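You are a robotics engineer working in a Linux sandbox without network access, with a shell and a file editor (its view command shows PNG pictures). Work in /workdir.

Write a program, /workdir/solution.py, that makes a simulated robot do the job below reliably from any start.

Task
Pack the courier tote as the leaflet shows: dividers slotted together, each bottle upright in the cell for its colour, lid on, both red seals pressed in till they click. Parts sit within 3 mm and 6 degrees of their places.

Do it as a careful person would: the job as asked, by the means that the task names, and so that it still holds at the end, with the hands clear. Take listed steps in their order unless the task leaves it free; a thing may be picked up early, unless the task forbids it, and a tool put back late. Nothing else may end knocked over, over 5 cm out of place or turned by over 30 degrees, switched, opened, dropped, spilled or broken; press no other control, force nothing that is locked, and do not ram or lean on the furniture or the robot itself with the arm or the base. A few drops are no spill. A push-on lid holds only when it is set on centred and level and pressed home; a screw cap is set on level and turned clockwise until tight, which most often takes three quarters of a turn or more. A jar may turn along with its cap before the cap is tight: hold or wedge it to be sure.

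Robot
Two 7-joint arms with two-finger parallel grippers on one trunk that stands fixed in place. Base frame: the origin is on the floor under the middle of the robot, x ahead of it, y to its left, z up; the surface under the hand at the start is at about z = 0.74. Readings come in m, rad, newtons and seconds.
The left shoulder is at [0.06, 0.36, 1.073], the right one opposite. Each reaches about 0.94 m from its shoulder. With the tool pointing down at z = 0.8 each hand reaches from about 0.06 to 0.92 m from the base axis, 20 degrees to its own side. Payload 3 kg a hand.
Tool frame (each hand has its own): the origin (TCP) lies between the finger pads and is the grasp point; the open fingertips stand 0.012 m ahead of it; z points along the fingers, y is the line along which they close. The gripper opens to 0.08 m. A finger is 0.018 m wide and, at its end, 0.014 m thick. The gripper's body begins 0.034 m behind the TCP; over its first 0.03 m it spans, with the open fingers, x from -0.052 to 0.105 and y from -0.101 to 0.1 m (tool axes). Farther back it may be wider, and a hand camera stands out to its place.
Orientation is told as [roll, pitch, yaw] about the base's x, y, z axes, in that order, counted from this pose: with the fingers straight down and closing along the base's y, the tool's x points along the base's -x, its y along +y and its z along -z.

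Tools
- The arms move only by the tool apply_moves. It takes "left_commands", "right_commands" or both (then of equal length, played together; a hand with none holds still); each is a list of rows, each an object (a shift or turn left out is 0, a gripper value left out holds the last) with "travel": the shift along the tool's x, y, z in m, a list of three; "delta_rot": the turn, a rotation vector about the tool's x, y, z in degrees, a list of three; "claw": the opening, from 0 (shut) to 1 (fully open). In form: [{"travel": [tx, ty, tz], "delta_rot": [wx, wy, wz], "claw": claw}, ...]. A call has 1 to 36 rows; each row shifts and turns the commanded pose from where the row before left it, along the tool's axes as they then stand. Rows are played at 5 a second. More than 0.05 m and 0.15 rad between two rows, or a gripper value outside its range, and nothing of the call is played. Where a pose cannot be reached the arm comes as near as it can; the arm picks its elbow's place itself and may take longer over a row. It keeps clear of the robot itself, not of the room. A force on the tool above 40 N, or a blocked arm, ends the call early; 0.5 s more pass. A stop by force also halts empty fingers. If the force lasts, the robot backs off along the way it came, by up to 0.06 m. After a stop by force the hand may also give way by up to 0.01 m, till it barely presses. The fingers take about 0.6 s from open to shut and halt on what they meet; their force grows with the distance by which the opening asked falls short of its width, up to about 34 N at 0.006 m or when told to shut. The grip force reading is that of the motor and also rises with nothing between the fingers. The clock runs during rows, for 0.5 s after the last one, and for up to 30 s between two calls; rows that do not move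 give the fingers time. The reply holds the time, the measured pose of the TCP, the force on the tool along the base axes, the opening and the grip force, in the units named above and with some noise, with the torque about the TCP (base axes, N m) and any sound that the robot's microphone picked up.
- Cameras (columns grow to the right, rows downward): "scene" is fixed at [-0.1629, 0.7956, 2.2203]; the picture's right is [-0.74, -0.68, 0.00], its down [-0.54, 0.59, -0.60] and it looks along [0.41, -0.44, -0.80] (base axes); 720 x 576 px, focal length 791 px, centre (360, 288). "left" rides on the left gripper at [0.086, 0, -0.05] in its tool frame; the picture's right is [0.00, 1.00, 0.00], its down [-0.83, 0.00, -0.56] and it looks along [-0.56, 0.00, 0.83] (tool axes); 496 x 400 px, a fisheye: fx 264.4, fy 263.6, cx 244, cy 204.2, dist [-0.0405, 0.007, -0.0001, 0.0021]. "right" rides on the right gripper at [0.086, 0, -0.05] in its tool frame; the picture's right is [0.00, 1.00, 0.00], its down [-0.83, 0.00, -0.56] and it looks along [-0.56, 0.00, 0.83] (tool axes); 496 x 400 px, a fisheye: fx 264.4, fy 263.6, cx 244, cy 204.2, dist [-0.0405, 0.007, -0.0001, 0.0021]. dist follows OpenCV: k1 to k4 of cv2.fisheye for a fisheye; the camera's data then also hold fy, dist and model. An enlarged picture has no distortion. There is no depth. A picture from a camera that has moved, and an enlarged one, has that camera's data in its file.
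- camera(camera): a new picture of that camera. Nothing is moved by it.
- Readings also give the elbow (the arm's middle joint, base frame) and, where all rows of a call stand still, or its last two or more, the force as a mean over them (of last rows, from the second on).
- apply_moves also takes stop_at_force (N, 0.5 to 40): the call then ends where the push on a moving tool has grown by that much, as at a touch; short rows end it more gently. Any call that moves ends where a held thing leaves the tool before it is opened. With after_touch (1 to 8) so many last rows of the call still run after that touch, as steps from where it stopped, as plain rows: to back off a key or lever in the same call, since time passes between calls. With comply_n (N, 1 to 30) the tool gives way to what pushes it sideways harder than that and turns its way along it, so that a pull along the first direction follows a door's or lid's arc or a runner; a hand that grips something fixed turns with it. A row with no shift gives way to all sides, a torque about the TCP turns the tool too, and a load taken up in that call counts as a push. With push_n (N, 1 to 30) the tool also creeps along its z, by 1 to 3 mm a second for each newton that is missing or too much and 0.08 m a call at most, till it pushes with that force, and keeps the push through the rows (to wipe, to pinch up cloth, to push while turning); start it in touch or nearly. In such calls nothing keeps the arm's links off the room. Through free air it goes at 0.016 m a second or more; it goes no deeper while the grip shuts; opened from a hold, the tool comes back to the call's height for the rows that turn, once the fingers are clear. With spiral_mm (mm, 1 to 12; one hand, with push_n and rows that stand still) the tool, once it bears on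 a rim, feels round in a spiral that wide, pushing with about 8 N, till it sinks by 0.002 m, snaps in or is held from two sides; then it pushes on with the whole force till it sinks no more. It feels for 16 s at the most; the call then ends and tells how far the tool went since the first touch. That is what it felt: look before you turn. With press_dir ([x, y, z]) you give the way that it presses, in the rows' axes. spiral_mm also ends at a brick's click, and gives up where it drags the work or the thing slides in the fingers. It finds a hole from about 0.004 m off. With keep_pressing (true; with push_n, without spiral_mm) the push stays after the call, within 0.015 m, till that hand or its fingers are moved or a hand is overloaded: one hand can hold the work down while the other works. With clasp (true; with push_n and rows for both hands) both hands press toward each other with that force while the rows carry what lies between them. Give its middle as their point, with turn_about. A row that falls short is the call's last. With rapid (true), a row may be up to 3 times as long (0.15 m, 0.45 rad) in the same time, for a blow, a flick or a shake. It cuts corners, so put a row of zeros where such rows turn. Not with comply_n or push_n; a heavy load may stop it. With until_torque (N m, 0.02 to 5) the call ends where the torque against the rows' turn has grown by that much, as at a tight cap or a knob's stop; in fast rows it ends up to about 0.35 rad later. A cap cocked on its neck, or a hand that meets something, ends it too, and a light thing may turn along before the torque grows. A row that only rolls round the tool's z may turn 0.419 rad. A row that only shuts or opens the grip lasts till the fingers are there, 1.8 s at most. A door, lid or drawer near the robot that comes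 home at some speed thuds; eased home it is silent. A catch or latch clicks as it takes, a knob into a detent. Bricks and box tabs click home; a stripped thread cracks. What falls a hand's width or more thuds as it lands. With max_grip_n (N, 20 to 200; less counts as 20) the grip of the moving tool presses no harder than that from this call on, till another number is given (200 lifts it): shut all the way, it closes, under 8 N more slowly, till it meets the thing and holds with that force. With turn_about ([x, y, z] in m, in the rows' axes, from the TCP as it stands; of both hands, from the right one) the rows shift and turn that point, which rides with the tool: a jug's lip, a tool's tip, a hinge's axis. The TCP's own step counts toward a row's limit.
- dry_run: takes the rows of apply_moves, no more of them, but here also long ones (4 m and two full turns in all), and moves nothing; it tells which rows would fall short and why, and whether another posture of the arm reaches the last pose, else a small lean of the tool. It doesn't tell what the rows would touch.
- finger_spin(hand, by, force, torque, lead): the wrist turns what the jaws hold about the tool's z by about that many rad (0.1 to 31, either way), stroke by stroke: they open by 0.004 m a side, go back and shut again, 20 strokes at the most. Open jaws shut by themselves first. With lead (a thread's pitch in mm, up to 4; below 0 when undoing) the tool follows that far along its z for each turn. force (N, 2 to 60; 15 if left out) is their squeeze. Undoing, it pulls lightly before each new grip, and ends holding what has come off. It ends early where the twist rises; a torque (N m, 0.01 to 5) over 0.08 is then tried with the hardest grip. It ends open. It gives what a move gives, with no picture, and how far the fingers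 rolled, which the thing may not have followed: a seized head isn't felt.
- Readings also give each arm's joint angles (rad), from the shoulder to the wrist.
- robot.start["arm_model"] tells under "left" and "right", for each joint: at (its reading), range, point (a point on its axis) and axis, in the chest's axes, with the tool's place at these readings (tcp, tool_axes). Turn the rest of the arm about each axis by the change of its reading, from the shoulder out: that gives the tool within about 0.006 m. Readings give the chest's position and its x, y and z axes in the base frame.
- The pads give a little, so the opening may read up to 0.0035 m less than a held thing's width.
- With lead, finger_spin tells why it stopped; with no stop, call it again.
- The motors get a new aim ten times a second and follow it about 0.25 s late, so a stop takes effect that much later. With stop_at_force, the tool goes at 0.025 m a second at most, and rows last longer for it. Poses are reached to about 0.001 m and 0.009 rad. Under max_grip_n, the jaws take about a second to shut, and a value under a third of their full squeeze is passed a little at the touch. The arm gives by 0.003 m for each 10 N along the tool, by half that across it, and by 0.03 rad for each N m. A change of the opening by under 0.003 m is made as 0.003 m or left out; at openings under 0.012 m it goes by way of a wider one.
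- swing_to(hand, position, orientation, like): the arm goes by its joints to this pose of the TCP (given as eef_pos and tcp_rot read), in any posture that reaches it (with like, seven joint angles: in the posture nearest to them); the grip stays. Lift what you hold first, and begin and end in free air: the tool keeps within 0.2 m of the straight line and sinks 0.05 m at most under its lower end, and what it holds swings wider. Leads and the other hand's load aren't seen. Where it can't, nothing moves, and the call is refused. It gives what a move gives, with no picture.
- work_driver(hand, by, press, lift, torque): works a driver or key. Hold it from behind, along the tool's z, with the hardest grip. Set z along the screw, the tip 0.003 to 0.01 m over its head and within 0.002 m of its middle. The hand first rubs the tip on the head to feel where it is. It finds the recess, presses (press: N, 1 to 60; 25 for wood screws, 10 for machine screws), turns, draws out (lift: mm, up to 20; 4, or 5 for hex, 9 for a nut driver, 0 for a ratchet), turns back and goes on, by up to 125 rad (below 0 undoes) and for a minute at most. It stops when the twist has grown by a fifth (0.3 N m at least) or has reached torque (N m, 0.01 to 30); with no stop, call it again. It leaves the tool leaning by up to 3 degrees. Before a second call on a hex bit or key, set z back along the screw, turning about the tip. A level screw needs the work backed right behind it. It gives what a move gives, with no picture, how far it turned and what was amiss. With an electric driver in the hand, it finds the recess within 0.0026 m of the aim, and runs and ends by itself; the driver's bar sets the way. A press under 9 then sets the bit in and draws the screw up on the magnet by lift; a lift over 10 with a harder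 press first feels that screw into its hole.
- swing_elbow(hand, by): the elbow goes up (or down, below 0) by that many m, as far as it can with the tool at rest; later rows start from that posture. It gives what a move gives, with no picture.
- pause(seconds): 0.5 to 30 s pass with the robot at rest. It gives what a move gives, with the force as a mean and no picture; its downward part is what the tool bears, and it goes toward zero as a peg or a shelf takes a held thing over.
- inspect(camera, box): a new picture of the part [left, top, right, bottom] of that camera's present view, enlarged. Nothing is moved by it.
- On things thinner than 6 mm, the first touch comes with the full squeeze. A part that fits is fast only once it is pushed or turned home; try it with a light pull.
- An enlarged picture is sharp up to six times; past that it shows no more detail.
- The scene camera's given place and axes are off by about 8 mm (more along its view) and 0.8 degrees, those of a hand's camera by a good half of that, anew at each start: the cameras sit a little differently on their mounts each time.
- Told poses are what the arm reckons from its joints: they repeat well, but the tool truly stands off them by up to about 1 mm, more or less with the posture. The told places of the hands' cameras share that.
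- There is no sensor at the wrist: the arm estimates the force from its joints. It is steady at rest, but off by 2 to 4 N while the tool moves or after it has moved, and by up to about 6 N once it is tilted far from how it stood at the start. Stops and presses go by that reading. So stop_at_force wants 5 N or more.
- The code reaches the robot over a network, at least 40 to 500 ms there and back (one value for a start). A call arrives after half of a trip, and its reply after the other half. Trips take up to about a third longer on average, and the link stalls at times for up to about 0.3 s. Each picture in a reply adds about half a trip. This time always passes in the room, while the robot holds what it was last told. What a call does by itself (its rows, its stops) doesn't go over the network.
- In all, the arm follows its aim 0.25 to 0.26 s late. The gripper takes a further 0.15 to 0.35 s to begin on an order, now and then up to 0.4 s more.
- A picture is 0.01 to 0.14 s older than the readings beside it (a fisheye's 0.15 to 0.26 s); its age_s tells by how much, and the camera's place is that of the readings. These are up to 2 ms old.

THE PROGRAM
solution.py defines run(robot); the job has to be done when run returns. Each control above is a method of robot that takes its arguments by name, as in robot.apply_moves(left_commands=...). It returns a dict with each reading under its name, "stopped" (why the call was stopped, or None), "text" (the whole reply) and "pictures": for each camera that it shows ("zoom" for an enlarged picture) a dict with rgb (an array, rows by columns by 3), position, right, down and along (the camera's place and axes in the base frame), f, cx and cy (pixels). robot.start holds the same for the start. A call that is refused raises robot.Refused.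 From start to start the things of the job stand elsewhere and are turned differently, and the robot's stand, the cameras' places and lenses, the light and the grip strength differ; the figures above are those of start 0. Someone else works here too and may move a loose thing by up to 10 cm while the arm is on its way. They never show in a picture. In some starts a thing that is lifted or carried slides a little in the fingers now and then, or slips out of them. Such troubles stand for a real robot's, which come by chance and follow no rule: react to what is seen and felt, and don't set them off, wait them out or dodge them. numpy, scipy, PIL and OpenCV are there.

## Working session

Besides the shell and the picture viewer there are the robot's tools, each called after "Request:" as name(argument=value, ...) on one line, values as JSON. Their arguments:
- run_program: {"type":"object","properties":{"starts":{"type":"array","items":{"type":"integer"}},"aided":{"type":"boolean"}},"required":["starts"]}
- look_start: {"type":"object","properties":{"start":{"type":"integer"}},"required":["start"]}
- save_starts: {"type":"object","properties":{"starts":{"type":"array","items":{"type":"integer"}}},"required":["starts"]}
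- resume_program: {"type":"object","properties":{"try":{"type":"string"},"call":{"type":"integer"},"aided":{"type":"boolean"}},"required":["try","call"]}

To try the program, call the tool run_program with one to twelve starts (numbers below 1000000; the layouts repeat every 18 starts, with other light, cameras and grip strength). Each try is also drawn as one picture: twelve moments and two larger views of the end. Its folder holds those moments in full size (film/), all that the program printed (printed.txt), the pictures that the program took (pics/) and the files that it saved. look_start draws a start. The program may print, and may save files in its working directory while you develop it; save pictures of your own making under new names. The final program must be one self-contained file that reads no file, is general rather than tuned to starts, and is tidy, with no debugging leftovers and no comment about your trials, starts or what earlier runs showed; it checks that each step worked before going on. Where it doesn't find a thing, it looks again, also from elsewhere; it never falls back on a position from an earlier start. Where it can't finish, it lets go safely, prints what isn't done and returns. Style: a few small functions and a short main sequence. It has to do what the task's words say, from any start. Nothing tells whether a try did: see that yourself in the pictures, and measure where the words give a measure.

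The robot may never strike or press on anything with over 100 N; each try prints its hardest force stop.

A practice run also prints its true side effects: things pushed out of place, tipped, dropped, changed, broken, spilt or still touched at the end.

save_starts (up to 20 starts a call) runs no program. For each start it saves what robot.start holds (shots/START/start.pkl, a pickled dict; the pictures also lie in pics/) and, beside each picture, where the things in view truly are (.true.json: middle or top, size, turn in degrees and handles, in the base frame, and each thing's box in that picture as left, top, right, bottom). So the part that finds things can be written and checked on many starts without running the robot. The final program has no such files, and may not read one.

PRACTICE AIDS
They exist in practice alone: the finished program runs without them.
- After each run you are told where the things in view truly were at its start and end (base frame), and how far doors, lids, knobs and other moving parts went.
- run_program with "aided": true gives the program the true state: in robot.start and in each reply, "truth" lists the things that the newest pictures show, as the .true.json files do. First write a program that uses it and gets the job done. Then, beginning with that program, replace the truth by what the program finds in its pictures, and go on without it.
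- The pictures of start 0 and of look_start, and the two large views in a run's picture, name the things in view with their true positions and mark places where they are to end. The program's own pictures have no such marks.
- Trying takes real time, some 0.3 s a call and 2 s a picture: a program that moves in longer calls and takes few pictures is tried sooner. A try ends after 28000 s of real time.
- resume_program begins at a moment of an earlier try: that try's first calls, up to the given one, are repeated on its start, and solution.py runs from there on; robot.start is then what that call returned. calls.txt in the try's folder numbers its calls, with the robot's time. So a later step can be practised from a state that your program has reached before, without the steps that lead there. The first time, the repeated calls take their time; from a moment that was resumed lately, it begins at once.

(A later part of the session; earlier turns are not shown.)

```bash
cd /workdir && ls && cat mk.sh && wc -l src/* && grep -nE "off_centre|rocked|displaced|gripped|NOTE" runs/025_start55/trace.txt | head -80
```

```text
__pycache__
a.txt
b.txt
cells.py
g1.py
g2.py
g3.py
geo.py
hg.py
lib0.py
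mk.sh
mkres.py
mksv.py
mont.py
movers.py
notes.py
off.py
pics
runs
scan.py
sheet.py
shots
show.py
solution.py
src
start0
t1.py
t10.py
t11.py
t12.py
t13.py
t14.py
t15.py
t16.py
t17.py
t18.py
t19.py
t2.py
t20.py
t21.py
t22.py
t23.py
t24.py
t25.py
t26.py
t27.py
t28.py
t29.py
t3.py
t30.py
t31.py
t32.py
t33.py
t34.py
t35.py
t36.py
t37.py
t38.py
t39.py
t4.py
t40.py
t41.py
t42.py
t43.py
t5.py
t6.py
t7.py
t8.py
t9.py
t_detect.py
tstock.py
v
x_bottle.py
x_corner.py
x_seal.py
cd /workdir; cat src/a_model.py src/b_vision.py src/c_arm.py src/d_bench.py src/e_steps.py src/dev.py > solution.py; python3 -m py_compile solution.py
  149 src/a_model.py
  289 src/b_vision.py
  212 src/c_arm.py
  330 src/d_bench.py
   56 src/dev.py
  455 src/e_steps.py
   17 src/p_survey.py
 1508 total
18: 787.4 off_centre [ 0.5 -0.3  0. ]
20: 805.4 ##### displaced 0
24: 810.5 off_centre [ 1.8 -0.3  0. ]
26: 826.4 ##### displaced 3
30: 829.7 off_centre [ 0.2 -0.7  0. ]
32: 844.7 ##### displaced 4
36: 848.0 off_centre [1.  0.9 0. ]
38: 864.4 ##### displaced 7
42: 869.3 off_centre [-2.6 -4.6  0. ]
47: 872.4 off_centre [-2.6 -4.6  0. ]
51: 875.4 off_centre [-2.7 -4.6  0. ]
53: 886.7 rocked [4.72774436 7.04044606 6.        ] [2.1, -2.0, 0.8]
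57: 894.3 off_centre [3.7 6.  0. ]
61: 911.6 gripped #46 [613.2, 33.2, 833.3] y-121.0 p-0.1 r-0.2 w 20.7 expect [615.4, 37.2, 807.5] top 831.0 TRUE pink bottle [615.0, 37.0, 788.0] yaw -37.0 tilt 0 z [0.744, 0.831]
66: 925.4 off_centre [0.1 0.1 0. ]
70: 928.5 off_centre [ 0.2 -1.5  0. ]
74: 931.6 off_centre [ 0.4 -0.7  0. ]
78: 934.6 off_centre [-1.6  0.2  0. ]
82: 937.6 off_centre [ 3.4 -3.   0. ]
87: 940.7 off_centre [ 3.4 -3.   0. ]
91: 943.8 off_centre [ 3.3 -3.1  0. ]
93: 953.3 rocked [-5.84367594  4.66280967  6.4       ] [1.1, -1.6, -0.3]
97: 959.0 off_centre [ 0.2 -0.1  0. ]
101: 962.0 off_centre [ 0.  -1.1  0. ]
105: 965.0 off_centre [ 0.7 -0.1  0. ]
109: 968.1 off_centre [2.8 3.  0. ]
114: 971.1 off_centre [2.8 2.9 0. ]
118: 974.2 off_centre [2.8 2.9 0. ]
120: 985.6 rocked [-4.26084066 -5.12222684  5.8       ] [-0.1, 2.3, -0.1]
124: 993.3 off_centre [2.  2.5 0. ]
126:1004.5 rocked [-3.74530908 -5.85221066  5.9       ] [-0.3, 0.8, 0.1]
130:1011.9 off_centre [2.2 2.5 0. ]
132:1023.3 rocked [-4.85270435 -5.05371982  6.        ] [1.1, -0.2, -2.7]
136:1030.8 off_centre [2.4 2.4 0. ]
138:1042.1 rocked [-5.33559903 -4.93189549  6.1       ] [0.9, 1.5, -1.2]
142:1049.7 off_centre [1.9 2.7 0. ]
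144:1061.0 rocked [-4.20372489 -5.30238141  6.3       ] [0.6, 1.0, -1.1]
145:1063.1 NOTE the pink bottle does not stay in the middle of its cell
163:1164.0 off_centre [ 0.2 -1.5  0. ]
167:1167.0 off_centre [ 0.3 -0.8  0. ]
171:1170.1 off_centre [-1.7  0.2  0. ]
175:1173.2 off_centre [ 0.1 -0.9  0. ]
179:1176.3 off_centre [ 0.7 -0.1  0. ]
183:1179.3 off_centre [0.1 0.1 0. ]
187:1182.3 off_centre [ 0.3 -0.1  0. ]
192:1185.3 off_centre [2.  2.8 0. ]
196:1188.4 off_centre [2. 3. 0.]
198:1200.2 rocked [-3.4112355  -5.97484861  6.        ] [1.0, 0.8, 1.2]
202:1207.7 off_centre [2. 3. 0.]
204:1219.0 rocked [-3.42979883 -6.02568379  5.9       ] [2.1, 0.6, 0.1]
208:1226.5 off_centre [2.  2.8 0. ]
210:1237.8 rocked [-4.05600986 -6.54156326  5.1       ] [1.9, 0.2, -0.5]
214:1245.6 off_centre [1.4 1.  0. ]
222:1280.6 gripped #115 [754.8, -30.7, 764.2] y180.1 p7.6 r0.2 w 69.7 expect [754.7, -30.7, 756.9] top 767.1 TRUE tote lid [755.0, -30.0, 754.0] yaw -90.0 tilt 0 z [0.74, 0.767]
240:1350.7 gripped #121 [702.7, 333.8, 756.5] y-188.1 p35.5 r0.2 w 14.6 expect [713.4, 333.6, 748.0] top 756.0 TRUE red seal [714.0, 332.0, 748.0] yaw 104.0 tilt 91 z [0.74, 0.757]
259:1413.2 gripped #128 [746.2, 149.5, 754.4] y-84.6 p-9.1 r-0.1 w 14.6 expect [746.2, 158.6, 748.0] top 756.0 TRUE red seal [745.0, 159.0, 748.0] yaw -143.0 tilt 91 z [0.74, 0.757]
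269:1458.8 gripped #133 [410.4, -84.2, 756.5] y-134.8 p42.0 r0.3 w 14.6 expect [416.0, -78.7, 748.0] top 756.0 TRUE red seal [418.0, -76.0, 749.0] yaw 136.0 tilt 91 z [0.738, 0.76]
```

```bash
cd /workdir && cat src/a_model.py src/b_vision.py
```

```text
"""Packs the courier tote: dividers, bottles, lid and seals, guided by the hand cameras."""
from contextlib import suppress
from dataclasses import dataclass, field, replace
from functools import lru_cache
from itertools import islice, product

import cv2
import numpy as np
from scipy.ndimage import correlate1d, map_coordinates, minimum_filter1d
from scipy.optimize import least_squares
from scipy.spatial import ConvexHull
from scipy.spatial.transform import Rotation

# ------------------------------------------------------------------ geometry

MM = 0.001
TABLE = 0.74
CRUISE = TABLE + 0.21
WORK_AREA = ((0.22, 1.04), (-0.66, 0.70))
DOWN = np.diag([-1.0, 1.0, -1.0, 1.0])


def frame(at=(0, 0, 0), yaw=0.0, pitch=0.0, roll=0.0):
    pose = np.eye(4)
    pose[:3, :3] = Rotation.from_euler("xyz", [roll, pitch, yaw], degrees=True).as_matrix()
    pose[:3, 3] = at
    return pose


def nudge(six):
    pose = np.eye(4)
    pose[:3, :3] = Rotation.from_rotvec(six[3:]).as_matrix()
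    pose[:3, 3] = six[:3]
    return pose


def apply(pose, points):
    return np.asarray(points, float) @ pose[:3, :3].T + pose[:3, 3]


def heading(vector):
    return np.degrees(np.arctan2(vector[1], vector[0]))


def wrap(angle):
    return (angle + 180) % 360 - 180


def mm(*values):
    return np.array(values, float) * MM


def box(x, y, z):
    """Corners of a box, from its (low, high) limits in mm."""
    return np.array(list(product(x, y, z)), float) * MM


def turned(*rings, sides=32):
    """Vertices of a solid of revolution about z, from (radius, height) pairs in mm."""
    angle = np.linspace(0, 2 * np.pi, sides, endpoint=False)
    return np.vstack([np.c_[r * np.cos(angle), r * np.sin(angle), np.full(sides, z)]
                      for r, z in rings]) * MM


# ------------------------------------------------------------------ the parts

@dataclass(eq=False)
class Shape:
    """A part as convex pieces, with what is needed to find it from above."""
    name: str
    colour: str
    pieces: list                # those that show its colour
    solid: list = None          # those that the hand has to keep off, if they differ
    screens: list = ()          # pieces of another colour that may hide some of it
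    heights: tuple = ()         # mm over the table at which its plan shows its colour
    plan: list = None           # the pieces that make up this plan, if not all
    symmetry: int = 360         # degrees after which it looks the same; 0 if round
    grid: float = 4 * MM
    rest: np.ndarray = field(default_factory=frame)


ON_TABLE = (30 * MM, 30 * MM, 0, 0, 0, 0.3)
UNTURNED = (10 * MM, 10 * MM, 10 * MM, 0, 0, 0)
ASKEW = (30 * MM, 30 * MM, 15 * MM, 0.3, 0.3, 0.3)


@dataclass(eq=False)
class Thing:
    shape: Shape
    pose: np.ndarray
    seen: float = 0.0           # share of its outline that the pictures confirm
    spread: tuple = ON_TABLE    # how far a fit may shift it along and turn it about the base's axes

    @property
    def at(self):
        return self.pose[:3, 3]

    @property
    def yaw(self):
        return heading((self.pose @ np.linalg.inv(self.shape.rest))[:3, 0])

    @property
    def middle(self):
        corners = self.corners()
        return (corners.min(0) + corners.max(0)) / 2

    @property
    def top(self):
        return self.corners()[:, 2].max()

    def corners(self):
        return apply(self.pose, np.vstack(self.shape.pieces))


RIM, FLOOR, PITCH, HOLE_X = 98, 4, 50, 113
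TABS = [box((101 * end, 124 * end), (-14.8, 14.8), (RIM - 5, RIM)) for end in (1, -1)]
WALLS = ([box((-101, 101), (48.5 * side, 51 * side), (0, RIM)) for side in (1, -1)]
         + [box((98.5 * end, 101 * end), (-51, 51), (0, RIM)) for end in (1, -1)])
TOTE = Shape("tote", "blue", [box((-101, 101), (-51, 51), (0, RIM))] + TABS, WALLS + TABS,
             heights=(3, RIM), plan=[0], symmetry=180)
LID_LIP, LID_TOP, HANDLE_TOP = 6, 9, 27
LID = Shape("lid", "light", [box((-124, 124), (-51, 51), (LID_LIP + 1, LID_TOP)),
                             box((-35, 35), (-7, 7), (LID_TOP, HANDLE_TOP))],
            heights=(LID_TOP,), symmetry=180)
RACK_SLOTS, RACK_FLOOR, DIVIDER_HEIGHT = (66, 22, -22, -66), 5, 60
RACK = Shape("rack", "dark", [box((-88.5, 88.5), (-55, 55), (0, 20)), box((-88.5, 29.5), (-95.5, -55), (0, 26))],
             screens=[box((slot - 3, slot + 3), (-half, half), (RACK_FLOOR, RACK_FLOOR + DIVIDER_HEIGHT))
                      for slot, half in zip(RACK_SLOTS, (98, 48, 48, 48))], heights=(12,))
LONG_DIVIDER = Shape("long divider", "wood", [box((-97, 97), (-1.5, 1.5), (0, DIVIDER_HEIGHT))], symmetry=180)
SHORT_DIVIDER = Shape("short divider", "wood", [box((-47, 47), (-1.5, 1.5), (0, DIVIDER_HEIGHT))], symmetry=180)
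BOTTLE_HEIGHT = 87
BOTTLE_PIECES = [turned((19, 40), (19, 56), (9, 68)), turned((11, 69), (11, 86), (10, BOTTLE_HEIGHT))]
BACK_ROW = ("pink", "purple", "orange", "green")    # from the left; the front row is its reverse
CELLS = [(colour, frame(mm((1.5 - k) * PITCH, y, FLOOR)))
         for y, row in ((-PITCH / 2, BACK_ROW), (PITCH / 2, BACK_ROW[::-1])) for k, colour in enumerate(row)]
BOTTLES = {colour: Shape(colour + " bottle", colour, BOTTLE_PIECES, heights=(50, 68, 86), plan=[1],
                         symmetry=0, grid=2 * MM) for colour in BACK_ROW}
CAPS = {colour: replace(bottle, colour="lit " + colour, pieces=[turned((10.65, BOTTLE_HEIGHT))], plan=None,
                        heights=(FLOOR + BOTTLE_HEIGHT,), rest=frame(mm(0, 0, FLOOR)))
        for colour, bottle in BOTTLES.items()}      # all that shows well of a bottle in the tote
FALLEN = {colour: replace(bottle, pieces=BOTTLE_PIECES + [turned((18, 0), (19, 1), (19, 11))],
                          screens=[turned((19, 12), (19, 39))], solid=[turned((19, 0), (19, 56), (11, BOTTLE_HEIGHT))],
                          heights=(19,), plan=None, symmetry=360, rest=frame(mm(44, 0, 19), pitch=-90))
          for colour, bottle in BOTTLES.items()}
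SEAL_TIP = 28
SEAL = Shape("seal", "red", [turned((8, -8), (8, 8)), turned((2.5, -8), (2.5, -23), (0.9, -SEAL_TIP))],
             heights=(8,), grid=1.5 * MM, rest=frame(mm(0, 0, 8), pitch=-90))
UPENDED = replace(SEAL, heights=(16,), plan=[0], symmetry=0, rest=frame(mm(0, 0, 8), pitch=180))

# ------------------------------------------------------------------ pictures

# log(R/G) and log(B/G) of each colour, counted from those of the table's wood
TINTS = [("wood", 0, 0), ("grey", -0.17, 0.3), ("grey", -0.33, 0.45), ("blue", -0.7, 1.0), ("blue", -0.22, 0.64),
         ("red", 0.85, 0.15), ("green", -0.9, -0.22), ("orange", 0.38, -0.58), ("purple", 0.23, 1.08),
         ("purple", 0.1, 0.76), ("pink", 0.3, 0.53)]
SHEEN = {"orange": "wood", "red": "pink"}       # what a colour may look like where it mirrors the light


def hand_pieces(opening):
    """The hand as boxes in the tool frame: fingers first, then body, camera and wrist."""
    gap = opening / MM / 2
    fingers = [box(x, (side * (gap + a), side * (gap + b)), z) for side in (1, -1)
               for x, (a, b), z in [((-9, 9), (0, 14.5), (-8, 12)), ((-10, 10), (8, 20), (-14, -8)),
                                    ((-10.5, 10.5), (11, 26), (-36, -14))]]
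    return fingers + [box((-23, 23), (-103, 103), (-70, -34)), box((-30, 30), (-105, 105), (-125, -70)),
                      box((-53, -23), (-50, 50), (-85, -44)), box((-45, 45), (-45, 90), (-200, -110)),
                      box((30, 112), (-15, 15), (-100, -47))]


class View:
    """A hand camera's picture, with its colours sorted and its lens model."""

    def __init__(self, picture, arm):
        self.lens, self.arm = picture, arm
        self.told = np.eye(4)
        axes = np.array([picture["right"], picture["down"], picture["along"]]).T
        self.told[:3, :3], self.told[:3, 3] = Rotation.from_matrix(axes).as_matrix(), picture["position"]
        self.tool = arm.tool()
        rgb = picture["rgb"].astype(np.float32)
        self.linear = (rgb / 255) ** 2.2
        soft = cv2.GaussianBlur(rgb, (0, 0), 0.8) + 4
        self.tint = np.log(soft[..., [0, 2]] / soft[..., 1:2])
        self.level = soft.max(2)
        self.hidden = np.zeros(self.level.shape, np.uint8)
        self.hide(self.tool, hand_pieces(arm.opening())[:6])
        if arm.wood is None:
            arm.wood = np.median(self.tint[self._woodlike()], axis=0)
        self.kind = np.argmin([((self.tint - arm.wood - np.float32(t[1:])) ** 2).sum(2) for t in TINTS], axis=0)

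    def _woodlike(self):
        red, blue = self.tint[..., 0], self.tint[..., 1]
        return (red > 0) & (red < 0.45) & (blue < -0.13) & (blue > -0.75) & (self.level > 40)

    def _tinted(self, colour):
        return np.array([tint[0] == colour for tint in TINTS])[self.kind]

    def hide(self, pose, pieces):
        """Marks what lies behind those pieces as not to be seen."""
        for piece in pieces:
            hull = cv2.convexHull(np.int32(np.clip(self.project(apply(pose, piece)), -9000, 9000)))
            cv2.fillConvexPoly(self.hidden, hull, 1)
        self.masks = {}

    def local(self, points, mount=None):
        camera = self.told @ nudge(self.arm.mount if mount is None else mount)
        return (points - camera[:3, 3]) @ camera[:3, :3]

    def project(self, points, mount=None):
        local, lens = self.local(points, mount), self.lens
        if "dist" in lens:
            radius = np.hypot(local[..., 0], local[..., 1]) + 1e-9
            angle = np.arctan2(radius, local[..., 2])
            scale = angle * np.polyval([*lens["dist"][::-1], 1], np.minimum(angle, 1.4) ** 2) / radius
        else:
            scale = 1 / np.maximum(local[..., 2], 1e-3)
        focal = [lens["f"], lens.get("fy", lens["f"])]
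        return local[..., :2] * scale[..., None] * focal + [lens["cx"] - 0.5, lens["cy"] - 0.5]

    def mask(self, colour):
        """1 where the picture has that colour, 0 where it has another, NaN where the hand hides it."""
        how, _, plain = colour.rpartition(" ")
        if how == "glossy":
            return np.maximum(self.mask(plain), self.mask(SHEEN.get(plain, plain)))
        if how == "lit":
            level = self.level * self.mask("glossy " + plain)
            brightest = cv2.dilate(np.nan_to_num(level), np.ones((int(self.lens["f"] / 20) | 1,) * 2))
            return np.clip((level / (brightest + 1) - 0.74) / 0.14, 0, 1)
        if colour not in self.masks:
            wood = self.level[self._tinted("wood")]
            level = self.level / (np.median(wood) if wood.size > 2000 else 120)
            shade = {"light": level > 0.5, "dark": level < 1.0, "blue": level < 0.5}.get(colour, False)
            found = self._tinted(colour) | self._tinted("grey") & shade
            self.masks[colour] = np.where(self.hidden, np.nan, found).astype(np.float32)
        return self.masks[colour]

    def sample(self, image, points):
        u, v = np.moveaxis(np.float32(self.project(points)), -1, 0)
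        return cv2.remap(image, u, v, cv2.INTER_LINEAR, borderValue=np.nan)


# ------------------------------------------------------------------ fitting outlines

def outline(view, thing):
    """Points along the thing's silhouette (its own frame), their pixels and outward normals."""
    flats = [view.local(apply(thing.pose, piece)) for piece in [*thing.shape.pieces, *thing.shape.screens]]
    flats = [np.float32(1000 * p[:, :2] / np.maximum(p[:, 2:], 5 * MM)) for p in flats]
    hulls = [cv2.convexHull(flat, returnPoints=False)[:, 0] for flat in flats]
    points, tangents = [], []
    for k, (piece, hull) in enumerate(zip(thing.shape.pieces, hulls)):
        others = [flats[j][hulls[j]] for j in range(len(hulls)) if j != k]
        loop = piece[np.r_[hull, hull[0]]]
        lengths = np.linalg.norm(np.diff(view.project(apply(thing.pose, loop)), axis=0), axis=1)
        count = int(np.clip(lengths.sum() / 5, 32, 300))
        marks = np.interp((np.arange(count) + 0.5) / count * lengths.sum(), np.r_[0, lengths.cumsum()], range(len(loop)))
        edges = np.minimum(marks.astype(int), len(hull) - 1)
        sides = np.diff(loop, axis=0)[edges]
        along = loop[edges] + (marks - edges)[:, None] * sides
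        for point, side, (x, y, z) in zip(along, sides, view.local(apply(thing.pose, along))):
            if z > 5 * MM and all(cv2.pointPolygonTest(other, (1000 * x / z, 1000 * y / z), True)
                                  < -2000 / view.lens["f"] for other in others):
                points.append(point)
                tangents.append(side)
    points, tangents = np.reshape(points, (-1, 3)), np.reshape(tangents, (-1, 3))
    pixels = view.project(apply(thing.pose, points))
    step = view.project(apply(thing.pose, points + 1e-3 * tangents)) - pixels
    step /= np.linalg.norm(step, axis=1, keepdims=True) + 1e-12
    return points, pixels, np.c_[step[:, 1], -step[:, 0]]


def profiles(image, pixels, normals, offsets, **how):
    at = pixels[:, None] + offsets[..., None] * normals[:, None]
    return map_coordinates(image, [at[..., 1], at[..., 0]], order=1, **how)


def find_edges(view, mask, pixels, normals, reach):
    """How far along each normal the colour ends, to a fraction of a pixel, and where it does."""
    offsets = np.arange(-reach - 3, reach + 3.1, 0.5)
    inside = profiles(mask, pixels, normals, offsets[None], cval=np.nan)
    drop = np.nan_to_num(correlate1d(inside, np.r_[np.ones(4), 0, 0, 0, -np.ones(4)] / 4))[:, 6:-6]
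    offsets = offsets[6:-6]
    best = (correlate1d(drop, [0.25, 0.5, 0.25]) - 0.25 * np.abs(offsets) / reach).argmax(1)
    shift, window = offsets[best], np.arange(-3, 3.1, 0.25)
    for _ in range(2):
        colour = np.stack([profiles(view.linear[..., c], pixels, normals, shift[:, None] + window,
                                    mode="nearest") for c in range(3)], axis=-1)
        outer = colour[:, -3:].mean(1, keepdims=True)
        contrast = colour[:, :3].mean(1, keepdims=True) - outer
        share = ((colour - outer) * contrast).sum(2) / ((contrast ** 2).sum(2) + 1e-12)
        shift = shift + np.clip(4.25 * (np.clip(share[:, 4:-4], -0.2, 1.2).mean(1) - 0.5), -1.5, 1.5)
    return shift, drop[np.arange(len(best)), best] > 0.65


def match_edges(view, thing, reach):
    """Pairs the outline with the picture's edges, up to reach (m) away; tells what share of it fits."""
    points, pixels, normals = outline(view, thing)
    mask = view.mask(thing.shape.colour)
    scale = view.lens["f"] / max(np.linalg.norm(view.local(thing.middle)), 0.05)
    shift, found = find_edges(view, mask, pixels, normals, np.clip(round(reach * scale), 2, 60))
    close = found & (np.abs(shift) < max(1.3, 0.47 * reach * scale))
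    shown = np.isfinite(profiles(mask, pixels, normals, np.array([[-3, 3]]), cval=np.nan)).all(1)
    targets = pixels + shift[:, None] * normals
    return ((view, points[found], targets[found], normals[found]),
            close.sum() / max(shown.sum(), 0.6 * len(points), 1))


SURE = 0.5                      # share of its outline from which a thing counts as seen
MOUNT_ERROR = np.array([5 * MM] * 3 + [0.008] * 3)


def fit(thing, views, reach=10 * MM, calibrate=False):
    """Moves the thing until its outline lies on the edges in the views.

    With calibrate, the place of the views' camera on its hand is found as well.
    """
    about = frame(thing.middle)
    start, arm = np.linalg.inv(about) @ thing.pose, views[0].arm
    spread = np.r_[thing.spread, MOUNT_ERROR * calibrate]
    if thing.shape.symmetry == 0:
        spread[5] = 0
    free = spread > 0
    value = np.r_[np.zeros(6), arm.mount][free] / spread[free]

    def unpack(value):
        full = np.zeros(12)
        full[free] = value * spread[free]
        return about @ nudge(full[:6]) @ start, full[6:] if calibrate else None

    def misses(value, matches):
        pose, mount = unpack(value)
        return np.concatenate([((view.project(apply(pose, points), mount) - targets) * normals).sum(1)
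                               for view, points, targets, normals in matches] + [0.5 * value])

    for share, softness in ((1, 4.0), (0.6, 2.0), (0.3, 1.0), (0.12, 0.5)):
        matches = [match_edges(view, thing, reach * share)[0] for view in views]
        value = least_squares(misses, value, args=(matches,), loss="cauchy", f_scale=softness,
                              max_nfev=30).x
        thing.pose, mount = unpack(value)
        if calibrate:
            arm.mount = mount
    thing.seen = np.mean(sorted(match_edges(view, thing, 1.5 * MM)[1] for view in views)[-2:])
    return thing


# ------------------------------------------------------------------ finding things

def template(shape, yaw):
    """Weights that reward the shape's colour inside its plan and punish it just outside."""
    pose = frame(yaw=yaw) @ shape.rest
    plan = [apply(pose, shape.pieces[k])[:, :2] / shape.grid for k in shape.plan or range(len(shape.pieces))]
    half = int(np.abs(np.vstack(plan)).max()) + 6
    inside = np.zeros((2 * half + 1,) * 2, np.uint8)
    for points in plan:
        cv2.fillConvexPoly(inside, cv2.convexHull(np.int32((points + half) * 16)), 1, shift=4)
    ring = cv2.dilate(inside, np.ones((9, 9))) - cv2.dilate(inside, np.ones((3, 3)))
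    return np.float32(inside / inside.sum() - ring / ring.sum())


def plan_of(view, shape, lift=0):
    """A grid over the table, and where on it the view shows the shape's colour at the shape's heights."""
    x, y = np.meshgrid(*[np.arange(low, high, shape.grid) for low, high in WORK_AREA])
    mask = view.mask(shape.colour)
    layers = [view.sample(mask, np.dstack([x, y, np.full(x.shape, TABLE + (lift + h) * MM)]))
              for h in shape.heights]
    return x, y, np.nan_to_num(np.min(layers, axis=0))


def spots(view, shape):
    """The places of all patches of the shape's colour."""
    x, y, plan = plan_of(view, shape)
    count, labels = cv2.connectedComponents(np.uint8(plan > 0.5))
    return [np.array([x[labels == k].mean(), y[labels == k].mean(), TABLE + shape.heights[0] * MM])
            for k in range(1, count) if (labels == k).sum() > 8]


def guesses(view, shape, count, lift):
    """Rough poses at which the view shows the shape's plan in its colour, best first."""
    x, y, plan = plan_of(view, shape, lift)
    left, top, width, height = cv2.boundingRect(np.uint8(plan > 0.5))
    x, y, plan = (grid[max(top - 9, 0):top + height + 9, max(left - 9, 0):left + width + 9] for grid in (x, y, plan))
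    yaws = np.arange(0, shape.symmetry or 1, 4 if shape.grid > 3 * MM else 15)
    scores = np.array([cv2.filter2D(plan, -1, template(shape, yaw), borderType=cv2.BORDER_CONSTANT)
                       for yaw in yaws])
    best, apart = scores.max(0), np.ptp(np.vstack(shape.pieces), axis=0)[:2].max() * 0.6
    for _ in range(count):
        cell = np.unravel_index(best.argmax(), best.shape)
        if best[cell] < 0.3:
            return
        at = (x[cell], y[cell], TABLE + lift * MM)
        yield Thing(shape, frame(at, yaws[scores[:, cell[0], cell[1]].argmax()]) @ shape.rest)
        best[np.hypot(x - at[0], y - at[1]) < max(apart, 0.02)] = 0


def distinct(things, apart):
    kept = []
    for thing in sorted(things, key=lambda t: -t.seen):
        if all(np.linalg.norm((thing.middle - other.middle)[:2]) > apart for other in kept):
            kept.append(thing)
    return kept


def votes(views, colour, points):
    """For each point, the share of the views that show the colour there."""
    shown = np.array([view.sample(view.mask(colour), points[:, None])[:, 0] for view in views])
    return np.nansum(shown, axis=0) / np.maximum(np.isfinite(shown).sum(0), 2)


def coloured(thing, views):
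    """Where an outline alone may mislead: whether the views also agree on the colours inside it."""
    shape = thing.shape
    cores, labels = ([apply(thing.pose, piece.mean(0)) for piece in pieces] for pieces in (shape.pieces, shape.screens))
    if shape in FALLEN.values() and votes(views, shape.colour, labels + mm(0, 0, 15))[0] > 0.2:
        return False
    vague = thing.spread is ASKEW or shape in CAPS.values()
    return not vague or votes(views, shape.colour, np.array(cores)).mean() > 0.45


def detect(views, shape, count=1, lift=0, spread=ON_TABLE):
    """The things of that shape, about lift mm over the table, whose outline the views confirm; best seen first."""
    found = [fit(replace(guess, spread=spread), [view]) for view in views
             for guess in guesses(view, shape, count + 1, lift)]
    found = [fit(thing, views, 4 * MM) for thing in distinct(found, 0.015)[:count + 3]]
    return distinct([thing for thing in found if thing.seen > SURE and coloured(thing, views)], 0.03)[:count]



def tumbled(views, colour, space):
    """The bottle of that colour, if any, that reaches into the space (a cloud of points) at any slant."""
    blob = space[votes(views, colour, space) > 0.85]
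    if len(blob) < 5:
        return []
    tries = [Thing(FALLEN[colour], frame(blob.mean(0), yaw, -tilt) @ frame(mm(0, 0, -58)), spread=ASKEW)
             for yaw in range(0, 360, 45) for tilt in (40, 80)]
    best = max((fit(fit(guess, views, 16 * MM), views, 5 * MM) for guess in tries),
               key=lambda thing: sum(match_edges(view, thing, 1.5 * MM)[1] for view in views))
    axis = best.pose[:3, 2]
    tilt = np.degrees(np.arccos(axis[2]))
    best.shape, best.pose = (BOTTLES if tilt < 40 else FALLEN)[colour], frame(best.at, heading(-axis), -tilt)
    return [best] if best.seen > 0.65 and best.top > space[:, 2].min() else []
```

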